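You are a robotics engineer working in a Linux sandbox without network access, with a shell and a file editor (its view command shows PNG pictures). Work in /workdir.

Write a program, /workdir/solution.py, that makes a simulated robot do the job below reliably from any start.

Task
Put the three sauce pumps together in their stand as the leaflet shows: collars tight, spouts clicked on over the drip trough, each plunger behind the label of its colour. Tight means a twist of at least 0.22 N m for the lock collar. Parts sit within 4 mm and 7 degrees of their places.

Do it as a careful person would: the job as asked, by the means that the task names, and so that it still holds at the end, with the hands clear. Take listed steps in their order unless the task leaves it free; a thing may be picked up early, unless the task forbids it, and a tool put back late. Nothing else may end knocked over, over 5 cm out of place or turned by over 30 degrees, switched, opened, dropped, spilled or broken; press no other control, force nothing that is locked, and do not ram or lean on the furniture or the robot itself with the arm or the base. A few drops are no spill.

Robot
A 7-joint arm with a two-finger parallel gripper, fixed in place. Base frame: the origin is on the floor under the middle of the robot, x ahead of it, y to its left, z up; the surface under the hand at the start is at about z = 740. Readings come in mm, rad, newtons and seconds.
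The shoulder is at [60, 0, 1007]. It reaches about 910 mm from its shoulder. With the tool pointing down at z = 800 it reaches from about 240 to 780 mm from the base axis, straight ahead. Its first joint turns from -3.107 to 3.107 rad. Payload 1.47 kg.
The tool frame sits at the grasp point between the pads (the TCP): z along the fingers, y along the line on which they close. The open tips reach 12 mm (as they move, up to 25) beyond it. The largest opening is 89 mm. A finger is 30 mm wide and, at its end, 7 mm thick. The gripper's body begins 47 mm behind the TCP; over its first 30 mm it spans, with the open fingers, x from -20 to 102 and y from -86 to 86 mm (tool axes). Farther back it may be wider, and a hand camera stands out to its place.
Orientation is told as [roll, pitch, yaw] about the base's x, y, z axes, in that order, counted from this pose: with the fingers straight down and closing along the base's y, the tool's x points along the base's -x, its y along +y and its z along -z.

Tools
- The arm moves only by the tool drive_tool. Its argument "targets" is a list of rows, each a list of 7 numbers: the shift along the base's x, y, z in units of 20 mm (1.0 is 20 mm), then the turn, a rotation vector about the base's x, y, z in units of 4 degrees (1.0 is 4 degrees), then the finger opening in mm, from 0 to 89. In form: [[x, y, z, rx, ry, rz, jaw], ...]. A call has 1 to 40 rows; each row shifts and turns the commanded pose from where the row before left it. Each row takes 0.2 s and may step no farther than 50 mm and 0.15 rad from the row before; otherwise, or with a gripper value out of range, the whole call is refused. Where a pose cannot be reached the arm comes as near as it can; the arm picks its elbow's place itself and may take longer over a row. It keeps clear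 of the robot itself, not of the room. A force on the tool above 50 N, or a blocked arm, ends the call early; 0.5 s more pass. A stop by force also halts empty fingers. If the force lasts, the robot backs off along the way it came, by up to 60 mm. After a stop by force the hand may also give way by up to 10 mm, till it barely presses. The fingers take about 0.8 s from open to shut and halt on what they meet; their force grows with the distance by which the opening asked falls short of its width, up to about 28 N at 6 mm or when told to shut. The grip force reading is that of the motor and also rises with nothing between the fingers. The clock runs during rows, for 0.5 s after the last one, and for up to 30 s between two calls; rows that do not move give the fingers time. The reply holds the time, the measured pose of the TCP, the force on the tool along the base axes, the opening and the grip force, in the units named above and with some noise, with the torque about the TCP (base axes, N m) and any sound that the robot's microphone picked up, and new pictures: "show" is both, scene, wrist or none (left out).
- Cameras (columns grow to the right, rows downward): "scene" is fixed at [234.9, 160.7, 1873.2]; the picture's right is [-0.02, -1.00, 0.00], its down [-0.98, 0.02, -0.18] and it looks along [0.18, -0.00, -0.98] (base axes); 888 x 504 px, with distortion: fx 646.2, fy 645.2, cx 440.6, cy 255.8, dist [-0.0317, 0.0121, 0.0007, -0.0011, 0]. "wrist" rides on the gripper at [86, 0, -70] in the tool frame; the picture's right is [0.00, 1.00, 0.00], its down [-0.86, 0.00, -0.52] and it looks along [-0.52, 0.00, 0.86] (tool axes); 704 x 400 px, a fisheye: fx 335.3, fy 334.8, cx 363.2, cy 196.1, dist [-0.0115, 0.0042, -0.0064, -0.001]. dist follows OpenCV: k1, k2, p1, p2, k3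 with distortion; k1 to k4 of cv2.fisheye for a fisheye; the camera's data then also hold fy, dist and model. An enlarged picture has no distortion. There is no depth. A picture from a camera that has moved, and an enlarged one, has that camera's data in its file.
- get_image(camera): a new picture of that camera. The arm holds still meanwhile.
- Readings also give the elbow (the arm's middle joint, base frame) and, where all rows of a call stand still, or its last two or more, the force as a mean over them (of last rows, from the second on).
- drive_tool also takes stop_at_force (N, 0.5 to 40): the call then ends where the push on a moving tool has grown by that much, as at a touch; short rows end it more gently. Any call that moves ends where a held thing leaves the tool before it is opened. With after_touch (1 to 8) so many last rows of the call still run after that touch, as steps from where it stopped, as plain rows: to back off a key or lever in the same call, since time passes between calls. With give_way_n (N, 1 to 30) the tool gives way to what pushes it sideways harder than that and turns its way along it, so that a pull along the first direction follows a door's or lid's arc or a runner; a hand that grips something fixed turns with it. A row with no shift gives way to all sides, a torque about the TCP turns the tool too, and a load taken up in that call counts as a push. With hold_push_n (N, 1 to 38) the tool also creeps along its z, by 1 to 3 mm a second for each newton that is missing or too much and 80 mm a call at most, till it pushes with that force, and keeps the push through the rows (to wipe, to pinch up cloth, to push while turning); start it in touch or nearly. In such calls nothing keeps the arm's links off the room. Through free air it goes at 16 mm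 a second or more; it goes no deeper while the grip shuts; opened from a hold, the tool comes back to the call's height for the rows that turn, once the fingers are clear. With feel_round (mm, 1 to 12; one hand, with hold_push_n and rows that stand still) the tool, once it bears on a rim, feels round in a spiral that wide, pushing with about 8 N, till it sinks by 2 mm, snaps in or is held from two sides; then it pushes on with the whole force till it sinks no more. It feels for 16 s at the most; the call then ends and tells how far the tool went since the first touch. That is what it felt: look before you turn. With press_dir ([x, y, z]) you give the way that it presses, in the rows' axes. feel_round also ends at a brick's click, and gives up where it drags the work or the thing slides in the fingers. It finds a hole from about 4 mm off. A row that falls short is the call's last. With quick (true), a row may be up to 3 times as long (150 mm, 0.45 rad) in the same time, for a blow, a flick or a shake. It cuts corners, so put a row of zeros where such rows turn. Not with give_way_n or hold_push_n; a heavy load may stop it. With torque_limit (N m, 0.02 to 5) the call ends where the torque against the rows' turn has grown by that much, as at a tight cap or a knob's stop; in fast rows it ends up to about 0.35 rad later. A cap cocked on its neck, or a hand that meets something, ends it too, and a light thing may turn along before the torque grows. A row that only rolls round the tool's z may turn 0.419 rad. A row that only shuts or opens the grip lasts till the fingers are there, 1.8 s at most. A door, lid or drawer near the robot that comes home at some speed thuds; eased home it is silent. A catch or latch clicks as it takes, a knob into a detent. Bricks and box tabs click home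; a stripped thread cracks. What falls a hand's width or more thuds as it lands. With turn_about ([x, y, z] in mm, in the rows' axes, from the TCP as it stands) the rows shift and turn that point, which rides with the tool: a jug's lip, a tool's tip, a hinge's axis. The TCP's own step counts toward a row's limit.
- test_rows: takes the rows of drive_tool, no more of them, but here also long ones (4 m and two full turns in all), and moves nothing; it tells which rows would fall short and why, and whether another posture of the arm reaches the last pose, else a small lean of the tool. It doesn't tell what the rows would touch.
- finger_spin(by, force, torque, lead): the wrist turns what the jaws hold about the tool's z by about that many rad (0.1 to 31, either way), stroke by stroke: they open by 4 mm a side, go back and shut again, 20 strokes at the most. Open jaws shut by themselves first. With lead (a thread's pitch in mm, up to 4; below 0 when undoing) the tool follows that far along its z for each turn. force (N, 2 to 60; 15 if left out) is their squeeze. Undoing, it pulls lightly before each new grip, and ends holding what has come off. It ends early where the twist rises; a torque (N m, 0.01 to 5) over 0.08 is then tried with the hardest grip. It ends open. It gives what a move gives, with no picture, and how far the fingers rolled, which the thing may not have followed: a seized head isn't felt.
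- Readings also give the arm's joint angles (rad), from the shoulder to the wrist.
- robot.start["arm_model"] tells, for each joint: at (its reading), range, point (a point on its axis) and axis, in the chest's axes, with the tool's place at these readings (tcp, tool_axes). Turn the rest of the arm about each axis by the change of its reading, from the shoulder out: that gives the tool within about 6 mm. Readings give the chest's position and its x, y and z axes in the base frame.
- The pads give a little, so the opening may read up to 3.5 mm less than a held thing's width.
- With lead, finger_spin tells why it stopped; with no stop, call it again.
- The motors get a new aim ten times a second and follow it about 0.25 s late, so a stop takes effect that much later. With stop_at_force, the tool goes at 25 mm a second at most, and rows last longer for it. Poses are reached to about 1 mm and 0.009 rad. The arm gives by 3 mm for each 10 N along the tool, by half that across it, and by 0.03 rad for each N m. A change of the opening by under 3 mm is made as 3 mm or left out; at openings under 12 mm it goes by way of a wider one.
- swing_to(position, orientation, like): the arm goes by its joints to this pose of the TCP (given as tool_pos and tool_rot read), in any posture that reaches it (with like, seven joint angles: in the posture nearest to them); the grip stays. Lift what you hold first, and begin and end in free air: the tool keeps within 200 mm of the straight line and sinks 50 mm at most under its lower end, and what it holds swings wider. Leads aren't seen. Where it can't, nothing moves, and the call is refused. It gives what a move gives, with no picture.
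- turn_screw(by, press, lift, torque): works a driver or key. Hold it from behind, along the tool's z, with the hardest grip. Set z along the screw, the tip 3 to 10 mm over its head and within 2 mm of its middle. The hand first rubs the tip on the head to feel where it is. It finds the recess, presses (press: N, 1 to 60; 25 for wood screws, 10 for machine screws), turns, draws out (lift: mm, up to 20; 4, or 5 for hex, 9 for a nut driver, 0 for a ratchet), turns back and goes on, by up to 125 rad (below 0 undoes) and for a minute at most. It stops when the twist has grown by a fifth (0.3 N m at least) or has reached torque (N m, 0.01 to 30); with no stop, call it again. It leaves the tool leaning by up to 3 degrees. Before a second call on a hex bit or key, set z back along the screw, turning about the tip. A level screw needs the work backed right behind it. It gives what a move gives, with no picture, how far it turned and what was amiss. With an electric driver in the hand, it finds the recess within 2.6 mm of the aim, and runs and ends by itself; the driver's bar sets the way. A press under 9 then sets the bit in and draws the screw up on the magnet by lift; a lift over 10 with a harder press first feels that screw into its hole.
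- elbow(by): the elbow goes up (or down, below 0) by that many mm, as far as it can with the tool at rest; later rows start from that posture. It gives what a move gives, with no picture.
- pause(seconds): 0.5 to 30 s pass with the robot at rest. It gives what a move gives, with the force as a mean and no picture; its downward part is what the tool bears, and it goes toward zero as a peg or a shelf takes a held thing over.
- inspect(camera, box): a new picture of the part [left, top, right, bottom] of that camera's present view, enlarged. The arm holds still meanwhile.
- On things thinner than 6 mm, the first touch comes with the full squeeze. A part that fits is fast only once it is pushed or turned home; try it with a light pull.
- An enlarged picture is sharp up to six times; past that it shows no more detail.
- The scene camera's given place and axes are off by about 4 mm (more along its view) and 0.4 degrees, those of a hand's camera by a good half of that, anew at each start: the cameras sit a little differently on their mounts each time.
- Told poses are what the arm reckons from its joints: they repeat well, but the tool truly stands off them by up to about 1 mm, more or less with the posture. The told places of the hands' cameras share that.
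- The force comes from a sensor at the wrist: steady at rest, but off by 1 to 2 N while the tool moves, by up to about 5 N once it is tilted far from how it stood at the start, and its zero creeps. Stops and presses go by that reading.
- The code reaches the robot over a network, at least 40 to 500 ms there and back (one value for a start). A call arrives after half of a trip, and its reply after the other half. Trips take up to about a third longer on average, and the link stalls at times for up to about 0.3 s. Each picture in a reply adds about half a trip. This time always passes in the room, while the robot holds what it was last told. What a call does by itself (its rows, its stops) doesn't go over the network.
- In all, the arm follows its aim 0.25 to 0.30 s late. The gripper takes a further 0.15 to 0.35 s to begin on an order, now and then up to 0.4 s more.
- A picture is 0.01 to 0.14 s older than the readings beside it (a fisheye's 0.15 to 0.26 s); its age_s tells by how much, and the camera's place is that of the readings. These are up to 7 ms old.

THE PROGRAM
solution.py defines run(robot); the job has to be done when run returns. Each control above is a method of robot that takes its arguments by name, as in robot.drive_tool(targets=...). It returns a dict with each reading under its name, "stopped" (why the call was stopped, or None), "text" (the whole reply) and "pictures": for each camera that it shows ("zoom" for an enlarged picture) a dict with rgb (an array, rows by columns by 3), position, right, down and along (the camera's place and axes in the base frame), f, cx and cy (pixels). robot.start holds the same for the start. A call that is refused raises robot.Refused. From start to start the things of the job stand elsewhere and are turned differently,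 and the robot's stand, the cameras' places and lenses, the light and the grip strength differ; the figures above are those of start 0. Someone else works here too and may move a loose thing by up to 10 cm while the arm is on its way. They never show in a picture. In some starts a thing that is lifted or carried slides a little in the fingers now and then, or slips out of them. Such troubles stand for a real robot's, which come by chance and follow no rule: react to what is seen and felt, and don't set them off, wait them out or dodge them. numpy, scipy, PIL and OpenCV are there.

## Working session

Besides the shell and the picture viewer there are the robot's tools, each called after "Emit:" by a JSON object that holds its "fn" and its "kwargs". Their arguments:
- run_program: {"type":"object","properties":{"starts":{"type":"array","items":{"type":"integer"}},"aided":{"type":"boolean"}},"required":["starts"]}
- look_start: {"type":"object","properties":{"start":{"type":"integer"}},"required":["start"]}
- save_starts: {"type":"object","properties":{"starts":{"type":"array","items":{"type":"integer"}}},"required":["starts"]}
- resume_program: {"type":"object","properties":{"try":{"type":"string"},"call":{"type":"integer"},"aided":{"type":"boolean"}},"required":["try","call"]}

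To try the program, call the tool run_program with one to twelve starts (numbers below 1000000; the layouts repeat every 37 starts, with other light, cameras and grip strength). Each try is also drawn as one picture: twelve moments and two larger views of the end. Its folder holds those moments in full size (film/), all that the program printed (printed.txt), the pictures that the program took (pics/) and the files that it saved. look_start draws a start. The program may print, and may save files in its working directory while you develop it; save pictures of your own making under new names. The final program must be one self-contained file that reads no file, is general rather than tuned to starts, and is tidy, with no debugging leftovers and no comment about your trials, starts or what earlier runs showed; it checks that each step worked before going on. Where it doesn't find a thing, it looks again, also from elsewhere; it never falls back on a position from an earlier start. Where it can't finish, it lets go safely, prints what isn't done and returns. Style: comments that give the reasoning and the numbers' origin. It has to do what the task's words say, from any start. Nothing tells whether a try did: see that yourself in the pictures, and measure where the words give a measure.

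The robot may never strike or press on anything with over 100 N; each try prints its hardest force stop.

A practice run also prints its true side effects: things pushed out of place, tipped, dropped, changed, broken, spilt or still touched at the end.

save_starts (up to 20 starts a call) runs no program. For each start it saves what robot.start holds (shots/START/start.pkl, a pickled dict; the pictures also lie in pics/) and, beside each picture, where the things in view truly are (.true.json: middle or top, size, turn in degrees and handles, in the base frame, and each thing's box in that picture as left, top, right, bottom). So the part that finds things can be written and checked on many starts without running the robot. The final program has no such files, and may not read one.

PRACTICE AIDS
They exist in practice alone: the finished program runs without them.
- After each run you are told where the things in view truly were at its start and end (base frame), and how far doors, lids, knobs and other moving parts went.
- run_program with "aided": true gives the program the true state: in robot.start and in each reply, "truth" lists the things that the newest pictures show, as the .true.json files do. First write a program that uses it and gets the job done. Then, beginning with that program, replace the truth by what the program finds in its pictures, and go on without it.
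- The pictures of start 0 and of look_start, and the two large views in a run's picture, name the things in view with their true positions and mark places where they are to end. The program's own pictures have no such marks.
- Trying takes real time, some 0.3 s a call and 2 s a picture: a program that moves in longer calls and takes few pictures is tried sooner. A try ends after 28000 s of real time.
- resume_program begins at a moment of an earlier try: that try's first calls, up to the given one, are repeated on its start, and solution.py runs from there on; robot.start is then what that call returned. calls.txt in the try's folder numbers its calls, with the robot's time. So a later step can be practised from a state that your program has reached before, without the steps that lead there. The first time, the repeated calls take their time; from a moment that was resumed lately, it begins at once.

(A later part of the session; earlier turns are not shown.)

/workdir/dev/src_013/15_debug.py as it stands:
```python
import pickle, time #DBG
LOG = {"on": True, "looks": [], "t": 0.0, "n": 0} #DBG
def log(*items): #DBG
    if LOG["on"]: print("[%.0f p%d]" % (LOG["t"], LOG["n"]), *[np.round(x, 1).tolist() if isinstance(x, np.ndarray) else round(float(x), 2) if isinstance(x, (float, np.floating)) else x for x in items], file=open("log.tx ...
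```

View /workdir/tmp/m1.png

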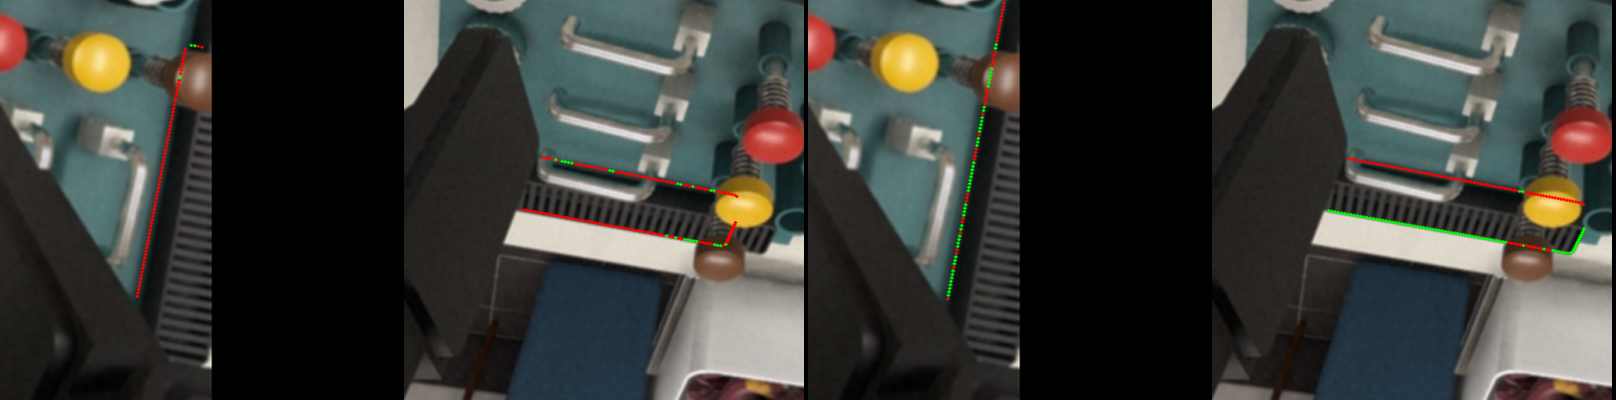

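```bash
cd /workdir; wc -l src/*.py; cat src/10_geometry.py src/15_debug.py src/20_shapes.py
```

```text
   138 src/10_geometry.py
    46 src/15_debug.py
   263 src/20_shapes.py
   162 src/30_vision.py
   140 src/35_search.py
   310 src/40_world.py
   137 src/50_arm.py
   372 src/55_plan.py
   139 src/60_worker.py
   431 src/70_job.py
  2138 total
import functools
import itertools

import cv2
import numpy as np
from scipy.spatial import ConvexHull
from scipy.spatial.transform import Rotation

# ---------------------------------------------------------------------------------------------
# Geometry. Lengths are in mm, and a pose is a 4 x 4 matrix in the base frame unless said so.
# ---------------------------------------------------------------------------------------------

X, Y, Z = np.eye(3)
DOWN = np.diag([-1.0, 1.0, -1.0])       # the tool's axes when it reads [0, 0, 0]
inv, norm, rad = np.linalg.inv, np.linalg.norm, np.radians


def unit(v):
    return v / np.maximum(norm(v, axis=-1, keepdims=True), 1e-9)


def turn(axis, degrees=None):
    """Rotation matrix of a rotation vector, or of an axis and an angle in degrees."""
    vector = np.asarray(axis, float) * (1.0 if degrees is None else rad(degrees))
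    return cv2.Rodrigues(vector)[0]


def rotvec(R):
    return Rotation.from_matrix(R).as_rotvec()


def swing(a, b):
    """The smallest rotation that takes direction a to direction b."""
    c = np.cross(a, b)
    return turn(unit(c) * np.arctan2(norm(c), np.dot(a, b)))


def angle(a, b):
    return np.degrees(np.arctan2(norm(np.cross(a, b)), np.dot(a, b)))


def pose(p=(0, 0, 0), R=np.eye(3)):
    T = np.eye(4)
    T[:3, :3], T[:3, 3] = R, p
    return T


def nudge(v):
    """Pose of a small shift v[:3] and turn v[3:]."""
    return pose(v[:3], turn(v[3:]))


def shifted(T, d):
    return pose(T[:3, 3] + d, T[:3, :3])


def apply(T, points):
    return np.asarray(points, float) @ T[:3, :3].T + T[:3, 3]


def heading(v):
    return np.degrees(np.arctan2(v[1], v[0]))


def wrap(degrees):
    return (degrees + 180.0) % 360.0 - 180.0


class Solid:
    """A box, or a cylinder about its own z, for clearances and for what hides what."""

    def __init__(self, T, half, is_round=False):
        self.T, self.half, self.is_round = T, np.asarray(half, float), is_round

    def at(self, T):
        return Solid(T @ self.T, self.half, self.is_round)

    @property
    def top(self):
        return self.T[2, 3] + np.abs(self.T[2, :3]) @ self.half

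    def local(self, points):
        return (points - self.T[:3, 3]) @ self.T[:3, :3]

    def distance(self, points):
        """From the surface to each point; below 0 inside."""
        x, y, z = np.moveaxis(np.abs(self.local(points)), -1, 0)
        if self.is_round:
            beyond = np.hypot(x, y) - self.half[0], z - self.half[2]
        else:
            beyond = x - self.half[0], y - self.half[1], z - self.half[2]
        return (np.sqrt(sum(np.maximum(d, 0) ** 2 for d in beyond))
                + np.minimum(functools.reduce(np.maximum, beyond), 0))

    def skin(self, step=12.0):
        """Points on the surface, about that far apart."""
        ticks = [np.linspace(-h, h, 2 + int(2 * h / step)) for h in self.half]
        if self.is_round:
            points = [(self.half[0] * np.cos(a), self.half[0] * np.sin(a), z)
                      for a in rad(np.arange(0, 360, 30)) for z in ticks[2]]
        else:
            points = np.array(list(itertools.product(*ticks)))
            points = points[(np.abs(points) > self.half - 1e-6).any(1)]
        return apply(self.T, points)

    def hides(self, points, eye, grow):
        """Which of the points lie behind this solid, grown by that much, as seen from the eye."""
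        o = self.local(eye)
        d = self.local(points) - o
        d[np.abs(d) < 1e-9] = 1e-9
        half = np.maximum(self.half + grow, 0.05)
        a, b = (-half - o) / d, (half - o) / d
        first = functools.reduce(np.maximum, np.minimum(a, b).T)
        last = functools.reduce(np.minimum, np.maximum(a, b).T)
        if self.is_round:
            dd, od = (d[:, :2] ** 2).sum(1), d[:, :2] @ o[:2]
            square = od ** 2 - dd * (o[:2] @ o[:2] - half[0] ** 2)
            root = np.sqrt(np.maximum(square, 0))
            first = np.maximum(first, (-od - root) / dd)
            last = np.minimum(last, (-od + root) / dd)
        return (first < last) & (first < 1) & (last > 0)


def box(x, y, z):
    """Solid between the given (low, high) bounds."""
    low, high = np.array([x, y, z], float).T
    return Solid(pose((low + high) / 2), np.abs(high - low) / 2)


def cylinder(a, b, radius):
    a, b = np.asarray(a, float), np.asarray(b, float)
    return Solid(pose((a + b) / 2, swing(Z, unit(b - a))), (radius, radius, norm(b - a) / 2), True)


def distance(solids, points):
    return functools.reduce(np.minimum, (s.distance(points) for s in solids),
                            np.full(points.shape[:-1], 1e4))

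import pickle, time #DBG
LOG = {"on": True, "looks": [], "t": 0.0, "n": 0, "skip": set(), "loose": False, "drop": 0.0, "armed": None, "only": None} #DBG
def log(*items): #DBG
    if LOG["on"]: print("[%.0f p%d]" % (LOG["t"], LOG["n"]), *[np.round(x, 1).tolist() if isinstance(x, np.ndarray) else round(float(x), 2) if isinstance(x, (float, np.floating)) else x for x in items], file=open("log.txt", "a") if LOG["on"] is True else None, flush=True) #DBG
def keep_look(self): #DBG
    LOG["n"] += 1 #DBG
    LOG["looks"].append(dict(tool=self.arm.T, jaw=self.arm.width, fix=self.fix, white=self.world.white, table=self.world.table, truth=LOG.get("truth"), things=[(t.shape.name, t.T, t.colour, t.seat is not None, t is self.world.held) for t in self.world.things])) #DBG
    pickle.dump(LOG["looks"], open("looks.pkl", "wb")) #DBG
class Dropper: #DBG
    def __init__(self, robot): #DBG
        self.robot = robot #DBG
    def __getattr__(self, name): #DBG
        return getattr(self.robot, name) #DBG
    def inspect(self, **k): #DBG
        reply = self.robot.inspect(**k); LOG["truth"] = reply.get("truth"); return reply #DBG
    def drive_tool(self, targets, **k): #DBG
        n = LOG["armed"] #DBG
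        if n is None or k: return self.robot.drive_tool(targets=targets, **k) #DBG
        if n >= len(targets): #DBG
            LOG["armed"] -= len(targets); return self.robot.drive_tool(targets=targets, **k) #DBG
        LOG["armed"] = None; jaw = targets[0][6] #DBG
        tail = (targets[n:n + 3] + [[0.0] * 7] * 3)[:3] #DBG
        self.robot.drive_tool(targets=targets[:n] + [r[:6] + [min(89.0, jaw + 30)] for r in tail][:40 - n]) #DBG
        self.robot.drive_tool(targets=[[0.0] * 6 + [min(89.0, jaw + 30)]] * 2) #DBG
        reply = dict(self.robot.drive_tool(targets=[[0.0] * 6 + [jaw]] * 3)); reply["stopped"] = "DROPPED: left the tool" #DBG
        return reply #DBG
def dev_robot(robot): #DBG
    if "truth" not in robot.start: return robot #DBG
    LOG.update(DEV); LOG["rng"] = np.random.default_rng(int(abs(robot.start["pictures"]["scene"]["position"][0]) * 1000) + DEV["seed"]); LOG["dropped"] = {} #DBG
    return Dropper(robot) #DBG
def arm_drop(job, thing): #DBG
    LOG["armed"] = None #DBG
    if LOG["drop"] and job.errand.seat.final: #DBG
        key = thing.shape.name, len([t for t in job.world.of(thing.shape) if t.seat]) #DBG
        if key not in LOG["dropped"] and (LOG["only"] is None or thing.shape.name in LOG["only"]): #DBG
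            LOG["dropped"][key] = True #DBG
            if LOG["rng"].random() < LOG["drop"]: LOG["armed"] = int(LOG["rng"].integers(0, 20)); log("will drop at row", LOG["armed"]) #DBG
def dev_work(job): #DBG
    while LOG["drop"]: #DBG
        try: return job.work() #DBG
        except Stuck as reason: #DBG
            log("STUCK, skipping", reason); job.withdraw(); job.setbacks = 0; job.suspects = []; LOG["armed"] = None #DBG
            seats = job.open_seats() #DBG
            if not seats: return #DBG
            LOG["skip"].add(seats[0].shape.name); COUNTS[seats[0].shape] = len(job.world.of(seats[0].shape)) #DBG
DEV = {"drop": 0.4, "loose": True, "seed": 1} #DBG

# ---------------------------------------------------------------------------------------------
# The parts, measured on enlarged pictures. Each has its origin in the middle of its foot, z up
# and x toward the back of the stand, as it will sit there.
# ---------------------------------------------------------------------------------------------

def line(a, b, sign=0, step=2.5):
    """Edge points: place, direction, and sign (1: brighter on the left, seen from above)."""
    a, b = np.asarray(a, float), np.asarray(b, float)
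    n = max(1, round(norm(b - a) / step))
    places = a + (np.arange(n)[:, None] + 0.5) / n * (b - a)
    return np.column_stack([places, np.tile([*unit(b - a), sign], (n, 1))])


def ring(radius, z, x=0.0, y=0.0, sign=0, step=2.0, arc=(0, 360)):
    n = max(2, round(rad(arc[1] - arc[0]) * radius / step))
    a = rad(arc[0] + (np.arange(n) + 0.5) / n * (arc[1] - arc[0]))
    c, s, one = np.cos(a), np.sin(a), np.ones(n)
    return np.column_stack([x + radius * c, y + radius * s, z * one, -s, c, 0 * one, sign * one])


def outline(length, width, z, corner=0.0, x=0.0, y=0.0, sign=0, step=2.5):
    """A level rectangle with rounded corners; sign 1 means that it is brighter inside."""
    edges = []
    for k, (a, b) in enumerate([(length / 2, width / 2), (width / 2, length / 2)] * 2):
        side = line((a, corner - b, z), (a, b - corner, z), sign, step)
        if corner:
            side = np.vstack([side, ring(corner, z, a - corner, b - corner, sign, step, (0, 90))])
        R = turn(Z, 90 * k)
        edges.append(np.column_stack([side[:, :3] @ R.T + [x, y, 0], side[:, 3:6] @ R.T, side[:, 6]]))
    return np.vstack(edges)


def uprights(length, width, z, x=0.0, step=2.0):
    return np.vstack([line((x + i * length / 2, j * width / 2, z[0]),
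                           (x + i * length / 2, j * width / 2, z[1]), step=step)
                      for i in (-1, 1) for j in (-1, 1)])


def rod(a, b, radius, far_radius=None):
    """Points along a round piece: place, direction, radius, and how the radius grows."""
    points = line(a, b, step=2.0 if far_radius is None else 0.8)[:, :6]
    slope = 0.0 if far_radius is None else (far_radius - radius) / norm(np.subtract(b, a))
    radii = radius + slope * norm(points[:, :3] - a, axis=1)
    return np.column_stack([points, radii, slope + 0 * radii])


def bend(x, z, start):
    """The spout's tube on a quarter turn of 12 mm radius about (x, z), as three short rods."""
    places = [(x + 12 * np.cos(a), 0, z + 12 * np.sin(a)) for a in rad(start + np.arange(0, 91, 30))]
    return [(a, b, 5) for a, b in zip(places, places[1:])]


def spots(x, y, z):
    return np.array(list(itertools.product(*map(np.atleast_1d, (x, y, z)))), float)


class Shape:
    """What a thing looks like and what room it takes.

    edges: its fixed edges. fine: those that show only from near. skyline: those that show only
    against the background. rods: round pieces, whose outline depends on the viewpoint; if `boxy`,
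    they are just its rounded corners. tone, paint: its colour, and points that show it. par: the
    share of its edges that a good picture shows. period: the turn about its z after which it looks
    the same (0 if round). fallen: the other ways in which it can come to rest.
    """

    def __init__(self, name, solids, edges, tone, paint, par, fine=(), skyline=(), rods=(),
                 boxy=False, period=360, fallen=()):
        self.name, self.solids, self.par, self.boxy = name, solids, par, boxy
        self.edges, self.fine, self.skyline = (np.vstack([np.zeros((0, 7)), *e])
                                               for e in (edges, fine, skyline))
        self.tone, self.paint, self.period = tone, paint, period
        self.rods = np.vstack([np.zeros((0, 8)), *(rod(*r) for r in rods)])
        self.skin = np.vstack([s.skin() for s in solids])
        self.middle = (self.skin.min(0) + self.skin.max(0)) / 2
        self.radius = norm(self.skin - self.middle, axis=1).max()
        self.likes = np.array([pose(R=turn(Z, a)) for a in range(0, 360, period or 15)])
        self.rests = [self.laid(R) for R in [np.eye(3), *fallen]]

    def laid(self, R):
        """The pose so turned that has the middle over the origin and the lowest point at z = 0."""
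        return pose((*(-R @ self.middle)[:2], -(self.skin @ R[2]).min()), R)

    def leanings(self):
        """All other ways up, about 22 degrees apart, for a part that leans on something."""
        ups = [rest[2, :3] for rest in self.rests]
        for tilt in np.arange(22.5, 180, 22.5):
            for way in np.linspace(0, 360, 4 * round(4 * np.sin(rad(tilt))), endpoint=False):
                up = turn(Z, way) @ turn(Y, tilt) @ Z
                if (self.likes[:, :3, :3] @ up @ np.transpose(ups)).max() < np.cos(rad(12)):
                    ups.append(up)
        return [self.laid(swing(up, Z)) for up in ups[len(self.rests):]]

    def at(self, T):
        return [s.at(T) for s in self.solids]

    def edges_from(self, eye, near=False):
        axis, along, radius, slope = np.split(self.rods, [3, 6, 7], axis=1)
        ahead = ((eye - axis) * along).sum(1, keepdims=True)
        out = eye - axis - ahead * along
        cos = np.clip((radius + slope * ahead) / (norm(out, axis=1, keepdims=True) + 1e-9), -1, 1)
        toward, aside = unit(out) * cos, np.cross(along, unit(out)) * np.sqrt(1 - cos ** 2)
        outlines = []
        for side in (toward - aside, toward + aside):
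            real = (side * axis > 0)[:, :2].all(1) if self.boxy else np.abs(cos[:, 0]) < 0.9
            outlines.append(np.column_stack([axis + radius * side, unit(along + slope * side),
                                             0 * radius])[real])
        beyond = np.cross(self.skyline[:, 3:6], eye - self.skyline[:, :3])[:, 2] > 0
        edges = np.vstack([self.edges, self.fine[:None if near else 0], self.skyline[beyond], *outlines])
        return edges[:, :3], edges[:, 3:6], edges[:, 6]


TABLE, MAT = 740.0, 8.0                 # the table's height and the thickness of its two mats
PITCH = 90.0                            # between the stand's three bays
BAYS = (PITCH, 0.0, -PITCH)
LABELS = [spots([-39.6, -31.4], y + np.linspace(-33, 33, 6), 38) for y in BAYS]
STAND = Shape(
    "stand",
    [box((-113, 113), (-140, 140), (0, 9))]
    + [box(x, (-134.5, 134.5), (0, 38)) for x in ((-41.5, -29.7), (99.7, 111.5))]
    + [box((-41.5, 111.5), (k * a, k * b), (0, 38))
       for a, b in ((32.2, 57.8), (122.2, 134.5)) for k in (-1, 1)],
    [outline(11, 76, 38, x=-35.5, y=y) for y in BAYS]
    + [outline(153, 269, 38, x=35)] + [outline(129.4, 64.4, 38, x=35, y=y) for y in BAYS],
    "coloured", np.vstack(LABELS), 0.65)
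TROUGH = Shape(
    "drip trough",
    [box((-20, 20), (-125, 125), (0, 20))],
    [outline(40, 250, 0, 5, sign=-1)],
    "dark", spots([-13, 13], [-120, -112, -60, 0, 60, 112, 120], 15), 0.72, period=180,
    skyline=[outline(40, 250, 19.7, 5, sign=-1)],
    fine=[outline(39.4, 249.4, 20, 5, sign=1)]
    + [line((-12, y + 2.1 * k, 20), (12, y + 2.1 * k, 20), -k, step=8)          # the slats
       for y in 8.08 * (np.arange(30) - 14.5) for k in (-1, 1)],
    fallen=[turn(Y, 90), turn(Y, 180)])
JAR = Shape(
    "jar",
    [box((-60, 60), (y - 1.25, y + 1.25), (0, 110)) for y in (-26.75, 26.75)]
    + [box((x - 1.25, x + 1.25), (-28, 28), (0, 110)) for x in (-58.75, 58.75)]
    + [box((-60, 60), (-28, 28), (0, 3))],
    [outline(120, 56, 110, 7, sign=1), outline(115, 51, 110, 4.5, sign=-1), outline(120, 56, 0, 7)],
    "pale", spots([-48, -16, 16, 48], [-18, 18], [15, 100]), 0.75, period=180, boxy=True,
    rods=[((x, y, 4), (x, y, 106), 7) for x in (-53, 53) for y in (-21, 21)],
    fallen=[turn(X, 90), turn(Y, 90), turn(X, 180)])
NECK, PORT = 18.0, -40.0                # where they are along the lid
LID = Shape(
    "lid",
    [box((-62, 62), (-30, 30), (8, 16)), box((-57, 57), (-25, 25), (0, 8)),
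     cylinder((NECK, 0, 16), (NECK, 0, 27), 16), box((PORT - 5, PORT + 5), (-5, 5), (16, 25))],
    [ring(15.7, 27, NECK, sign=1), ring(13.4, 27, NECK, sign=-1), outline(124, 60, 8.7, 8, sign=-1),
     outline(10, 10, 16, x=PORT, sign=-1, step=1.5), ring(13, 0, NECK)],
    "dark", spots([-55, -25, 0, 25, 55], [-24, 24], 12), 0.78,
    skyline=[outline(124, 60, 15.3, 8, sign=-1)],
    fine=[outline(122.6, 58.6, 16, 7.3, sign=1), outline(10, 10, 24, x=PORT, step=1.5),
          uprights(10, 10, (16.5, 23.5), PORT, 1.5)],
    fallen=[turn(Y, 182)])
BARREL = Shape(
    "barrel",
    [cylinder((0, 0, 22), (0, 0, 129), 12), cylinder((0, 0, 113), (0, 0, 116), 16),
     cylinder((0, 0, 17), (0, 0, 22), 8), cylinder((0, 0, 0), (0, 0, 17), 4.3)],
    [ring(12, 129, step=1.5), ring(7.2, 129, sign=-1, step=1.2), ring(16, 116), ring(16, 113, step=3),
     ring(4.3, 0, step=0.8)],
    "pale", np.vstack([ring(10, 127, step=7)[:, :3], ring(8, 100, step=12)[:, :3]]), 0.83, period=0,
    rods=[((0, 0, 24), (0, 0, 112), 12), ((0, 0, 117), (0, 0, 128), 12), ((0, 0, 1), (0, 0, 11), 4.3),
          ((0, 0, 13), (0, 0, 21.5), 5, 11.3)],
    fallen=[turn(Y, 87.5)])
COLLAR = Shape(
    "collar",
    [cylinder((0, 0, 0), (0, 0, 16), 22.8)],
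    [ring(22.3, 16), ring(13.2, 16, step=1.0), ring(22.3, 0)],
    "pale", ring(18, 15, step=8)[:, :3], 0.88, period=0, rods=[((0, 0, 1), (0, 0, 15), 22.5)],
    fallen=[turn(Y, 90), turn(Y, 180)])
SPOUT = Shape(
    "spout",
    [box((-10, 10), (-10, 10), (0, 28)), cylinder((0, 0, 28), (0, 0, 52), 5),
     cylinder((-2, 0, 54), (-72, 0, 54), 5), cylinder((-74, 0, 38), (-74, 0, 52), 5)],
    [outline(20, 20, 28, step=1.3), outline(20, 20, 0), uprights(20, 20, (1, 27))],
    "pale", np.vstack([spots([-7, 7], [-7, 7], [8, 25]), spots([-15, -30, -45, -60], 0, 54)]), 0.85,
    rods=[((0, 0, 30), (0, 0, 42), 5), *bend(-12, 42, 0), ((-12, 0, 54), (-62, 0, 54), 5),
          *bend(-62, 42, 90), ((-74, 0, 38), (-74, 0, 42), 5)],
    fallen=[turn(Y, -29), turn(X, 93), turn(X, -93)])
PLUNGER = Shape(
    "plunger",
    [cylinder((0, 0, 80), (0, 0, 91), 17), cylinder((0, 0, 50), (0, 0, 80), 9.7),
     cylinder((0, 0, 0), (0, 0, 50), 6.5)],
    [ring(16.8, 90, step=1.5), ring(16.8, 80, step=1.5), ring(6.4, 0, step=1.0)],
    "coloured", np.vstack([ring(12, 86, step=8)[:, :3], ring(5, 86, step=8)[:, :3]]), 0.8, period=0,
    rods=[((0, 0, 2), (0, 0, 48), 6.4), ((0, 0, 80), (0, 0, 90), 16.8)], fallen=[turn(Y, 82.5)])

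# Things that are only in the way: two mats, one of them with holders, the leaflet and a basket.
HOLDERS = [(x, y, r, top) for x, r, top in ((122, 15.5, 59), (68, 10.5, 43)) for y in (101, 39, -23)]
PEGS = [(14, y, 5, 17) for y in (101, 39, -23)]
TRAY = Shape(
    "tray",
    [box((-150, 150), (-129, 129), (0, MAT))]
    + [cylinder((x, y, MAT), (x, y, top), r) for x, y, r, top in HOLDERS + PEGS],
    [outline(299, 258, MAT, sign=-1)] + [ring(r, top, x, y) for x, y, r, top in HOLDERS],
    "teal", spots(np.linspace(-140, 140, 5), [-66, 8, 70, 122], MAT), 0.6)
PLAIN_MAT = Shape(
    "mat",
    [box((-149, 149), (-130, 130), (0, MAT))],
    [outline(298, 260, MAT, sign=-1)],
    "teal", spots(np.linspace(-140, 140, 7), np.linspace(-122, 122, 7), MAT), 0.5, period=180)
LEAN = turn(Y, 30)
LEAFLET = Shape(
    "leaflet",
    [box((0, 4), (-210, 210), (0, 310)).at(pose(R=LEAN)), box((0, 185), (-210, 210), (0, 4)),
     box((90, 170), (-170, 170), (0, 160))],
    [line(LEAN @ (0, -201, z), LEAN @ (0, 201, z), step=5) for z in (16, 102.5, 189.5)]
    + [line(LEAN @ (0, y, z - 2), LEAN @ (0, y, z + 2), step=1)
       for y in (-201, -100.5, 0, 100.5, 201) for z in (40, 75, 125, 165) if z > 100 or y % 201 == 0],
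    "pale", spots(0, np.linspace(-190, 190, 7), [12, 100]) @ LEAN.T, 0.75)
BASKET = Shape(
    "basket",
    [box((-145, 145), (-110, 110), (0, 88))],
    [outline(288, 218, 88, 20, sign=1, step=4), outline(280, 210, 88, 16, sign=-1, step=4)],
    "pale", outline(284, 214, 88, 18, step=50)[:, :3], 0.75, period=180)


# ---------------------------------------------------------------------------------------------
# The hand, in the tool frame.
# ---------------------------------------------------------------------------------------------

OPEN = 89.0
CAMERA = pose((86, 0, -70), np.array([[0, -0.856, -0.517], [1, 0, 0], [0, -0.517, 0.856]]))


def tip(jaw):
    """How far the finger tips reach beyond the TCP. They swing on links of 55 mm, which gives
    the stated 12 mm when open and 25 mm at the most."""
    return np.sqrt(55.0 ** 2 - (jaw / 2 - 9.0) ** 2) - 30.0


def hand_solids(jaw):
    """What the hand hides from its own camera."""
    end, solids = tip(jaw), [box((-22, 22), (-52, 52), (-150, -45))]
    for side in (-1, 1):
        solids += [box((-15, 15), (side * jaw / 2, side * (jaw / 2 + 7)), (end - 40, end)),
                   box((-10, 10), (side * jaw / 2, side * (jaw / 2 + 14)), (end - 40, end - 14)),
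                   box((-16, 16), (side * (jaw / 2 - 8), side * (jaw / 2 + 34)), (end - 80, end - 40))]
    return solids


def hand_balls(jaw):
    """The hand and wrist as balls (x, y, z, radius); the first FINGER_BALLS are the fingers."""
    end, half = tip(jaw), jaw / 2
    fingers = [(x, half + 3.5, end - z, 3.5) for x in (-11.5, -4, 4, 11.5)
               for z in (3.5, 11, 19, 27, 35)]
    fingers += [(x, half + 9.5, end - z, 4) for x in (-6, 6) for z in (19, 27, 35)]
    links = [(x, half + y, end - z, 8) for x in (-8, 8)
             for y, z in ((10, 47), (18, 57), (26, 67), (33, 80), (0, 56))]
    body = [(0, y, -67, 20) for y in (-33, -16, 0, 16, 33)]
    body += [(0, y, z, r) for y in (-22, 22) for z, r in ((-90, 30), (-115, 36))]
    body += [(0, 0, z, 48) for z in (-150, -185, -220, -255)]
    body += [(86, 0, -70, 23), (68, 0, -92, 10), (54, 0, -106, 10)]
    both = np.array([1, -1, 1, 1])
    return np.vstack([fingers, fingers * both, links, links * both, body])


FINGER_BALLS = 52
```

```bash
cd /workdir; cat src/30_vision.py
```

```text
# ---------------------------------------------------------------------------------------------
# Vision: pictures, and the fitting of a shape's edges to them.
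# ---------------------------------------------------------------------------------------------

class View:
    """One picture of the hand camera. `fix` corrects the camera's told place on its mount."""

    def __init__(self, picture, fix, tool=None, jaw=None):
        axes = np.column_stack([picture[k] for k in ("right", "down", "along")])
        self.told = pose(picture["position"], Rotation.from_matrix(axes).as_matrix())
        self.camera = self.told @ fix
        self.tool, self.jaw = tool, jaw
        self.focal = np.array([picture["f"], picture.get("fy", picture["f"])])
        self.centre = np.array([picture["cx"], picture["cy"]]) - 0.5    # to pixel centres
        self.fisheye = np.array(picture["dist"]) if picture.get("model") == "fisheye" else None
        self.rgb = cv2.GaussianBlur(np.asarray(picture["rgb"], np.float32), (0, 0), 0.8)
        self.hand = [] if tool is None else [s.at(tool) for s in hand_solids(jaw)]

    @property
    def eye(self):
        return self.camera[:3, 3]

    def project(self, points, camera=None):
        camera = self.camera if camera is None else camera
        p = (points - camera[:3, 3]) @ camera[:3, :3]
        if self.fisheye is None:
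            return p[..., :2] / np.maximum(p[..., 2:], 1.0) * self.focal + self.centre
        r = norm(p[..., :2], axis=-1, keepdims=True) + 1e-9
        t = np.minimum(np.arctan2(r, p[..., 2:]), 1.3)
        t = t * (1 + sum(k * t ** (2 * i + 2) for i, k in enumerate(self.fisheye)))
        return p[..., :2] / r * t * self.focal + self.centre

    def within(self, pixels, border=4):
        height, width = self.rgb.shape[:2]
        return ((pixels > border) & (pixels < [width - 1 - border, height - 1 - border])).all(-1)

    def shows(self, points, own=(), others=()):
        """Which points are in the picture and not hidden. A part's own solids are shrunk so that
        they spare its edges; the others are grown, as their outlines would pass for its edges."""
        seen = self.within(self.project(points))
        for solids, grow in ((own, -0.7), (self.hand, 1.0), (others, 0.7)):
            for s in solids:
                seen &= ~s.hides(points, self.eye, grow)
        return seen

    def sees(self, shape, T, others):
        """Whether enough is in sight to judge by: over a quarter of the edges that the shape turns
        to the camera, or 120 edge points of a large one."""
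        points = apply(T, shape.edges_from(apply(inv(T), self.eye))[0])
        facing = ~np.any([s.hides(points, self.eye, -0.7) for s in shape.at(T)], axis=0)
        return self.shows(points[facing], (), others).sum() > min(0.27 * facing.sum(), 120)

    def sample(self, image, pixels):
        flat = pixels.astype(np.float32).reshape(-1, pixels.shape[-2], 2)
        values = cv2.remap(image, flat[..., 0], flat[..., 1], cv2.INTER_LINEAR,
                           borderMode=cv2.BORDER_REPLICATE)
        return values.reshape(pixels.shape[:-1] + image.shape[2:])


class Traces:
    """The edges that a picture has across each visible edge point of a shape, within `reach`."""

    def __init__(self, view, camera, shape, T, reach, others):
        self.view = view
        eye = apply(inv(T), view.eye)
        points, along, signs = shape.edges_from(eye, view.focal[0] / norm(eye - shape.middle) > 1.6)
        world = apply(T, points)
        seen = view.shows(world, shape.at(T), others)
        self.pixels = view.project(world, camera)
        step = view.project(apply(T, points + along), camera) - self.pixels
        self.scale = view.focal[0] / norm(world - view.eye, axis=1)       # pixels in a mm
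        seen &= norm(step, axis=1) > 0.25 * self.scale                    # not seen end-on
        self.points, self.pixels, self.scale = points[seen], self.pixels[seen], self.scale[seen]
        self.count = len(self.points)
        if not self.count:
            return
        step, signs = step[seen], signs[seen] * (eye[2] > self.points[:, 2])
        self.normal = unit(step) @ [[0, -1], [1, 0]]
        n = int(np.ceil(reach * np.median(self.scale) / 0.7)) + 3
        across = np.arange(-n, n + 1) * 0.7
        lines = self.pixels[:, None] + across[:, None] * self.normal[:, None]
        profile = np.mean([view.sample(view.rgb, lines + k * step[:, None])
                           for k in (-0.9, -0.3, 0.3, 0.9)], axis=0)
        slope = (profile[:, 2:] - profile[:, :-2]) / 1.4
        size = norm(slope, axis=-1)
        before, here, after = size[:, :-2], size[:, 1:-1], size[:, 2:]
        peak = (here > before) & (here >= after)
        peak &= signs[:, None] * slope[:, 1:-1].sum(-1) >= 0
        bend = np.minimum(before - 2 * here + after, -1e-9)
        offsets = across[2:-2] + 0.7 * np.clip(0.5 * (before - after) / bend, -0.5, 0.5)
        # As a share of the brightness an edge is as strong on the black lid as on the white jar.
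        # Grain gives slopes of about 0.005 a pixel and a plain edge 0.05 or more.
        contrast = here / (profile[:, 2:-2].mean(-1) + 25.0)
        strength = peak * contrast ** 2 / (contrast ** 2 + 0.025 ** 2)
        best = np.argsort(-strength, axis=1)[:, :8]
        self.offsets = np.take_along_axis(offsets, best, 1) / self.scale[:, None]
        self.strength = np.take_along_axis(strength, best, 1)

    def shift(self, T, camera):
        """How far (mm) each point would move across its edge."""
        moved = self.view.project(apply(T, self.points), camera) - self.pixels
        return (moved * self.normal).sum(1) / self.scale

    def nearest(self, shift, spread):
        """For each point so moved: how far off its likeliest edge lies, and how far to trust it."""
        gaps = self.offsets - shift[:, None]
        spread = np.maximum(spread, 0.8 / self.scale)[:, None]
        trust = self.strength * np.exp(-0.5 * (gaps / spread) ** 2)
        best = np.arange(self.count), trust.argmax(1)
        return gaps[best], trust[best]


def fit(shape, T, views, slack, reach=3.0, others=(), frame=None, sway=0.0, mount=None):
    """Move pose T till the shape's edges lie on those of the pictures. Gives the pose, and for
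    each visible edge point how well the pictures bear it out, from 0 to 1.

    slack: how far T may be off (3 shifts in mm, 3 turns in degrees) along the axes of `frame`,
    by default the base's axes at the shape's middle. sway: how far (degrees) each picture may be
    off on its own, as the arm's errors differ with its posture. mount: the slack of the camera on
    its mount; the views' cameras are then corrected too.
    """
    frame = pose(apply(T, shape.middle)) if frame is None else frame
    local = inv(frame) @ T
    slack = np.vstack([slack, np.zeros(6) if mount is None else mount]
                      + [(0, 0, 0, sway, sway, 0)] * len(views)) * [1, 1, 1, *rad([1] * 3)]
    free = slack > 0
    steps = np.eye(slack.size)[free.ravel()].reshape(-1, *slack.shape)
    prior, v = np.diag(slack[free] ** -2.0), np.zeros(slack.shape)

    def placed(v):
        return frame @ nudge(v[0]) @ local

    def camera(v, k):
        return views[k].camera @ nudge(v[1] + v[2 + k])

    for spreads in ([reach, reach * 0.7, reach * 0.5], [min(reach * 0.4, 1.2), 0.8, 0.6],
                    [0.5, 0.4, 0.3]):
        traces = []
        for k, view in enumerate(views):
            t = Traces(view, camera(v, k), shape, placed(v), 2.2 * spreads[0], others)
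            if t.count:
                traces.append((t, np.column_stack([
                    t.shift(placed(v + d * 1e-4), camera(v + d * 1e-4, k)) / 1e-4
                    if d[[0, 1, 2 + k]].any() else np.zeros(t.count) for d in steps])))
        if sum(t.count for t, _ in traces) < 12:
            return T, np.zeros(1)
        change = np.zeros(len(steps))
        for spread in np.repeat(spreads, 3):
            H, g = prior, -prior @ (v[free] + change)
            for t, J in traces:
                gaps, trust = t.nearest(J @ change, spread)
                # Neighbouring points err alike, so a picture counts as 40 measurements of 0.3 mm.
                w = trust * 40.0 / max(t.count, 60) / max(0.3, spread, 0.6 / t.scale.mean()) ** 2
                H, g = H + (J.T * w) @ J, g + (J.T * w) @ gaps
            change += np.linalg.solve(H, g)
        v[free] += change
    if mount is not None:
        for view in views:
            view.camera = view.camera @ nudge(v[1])
    return placed(v), np.concatenate([t.nearest(J @ change, 0.6)[1] for t, J in traces])
```

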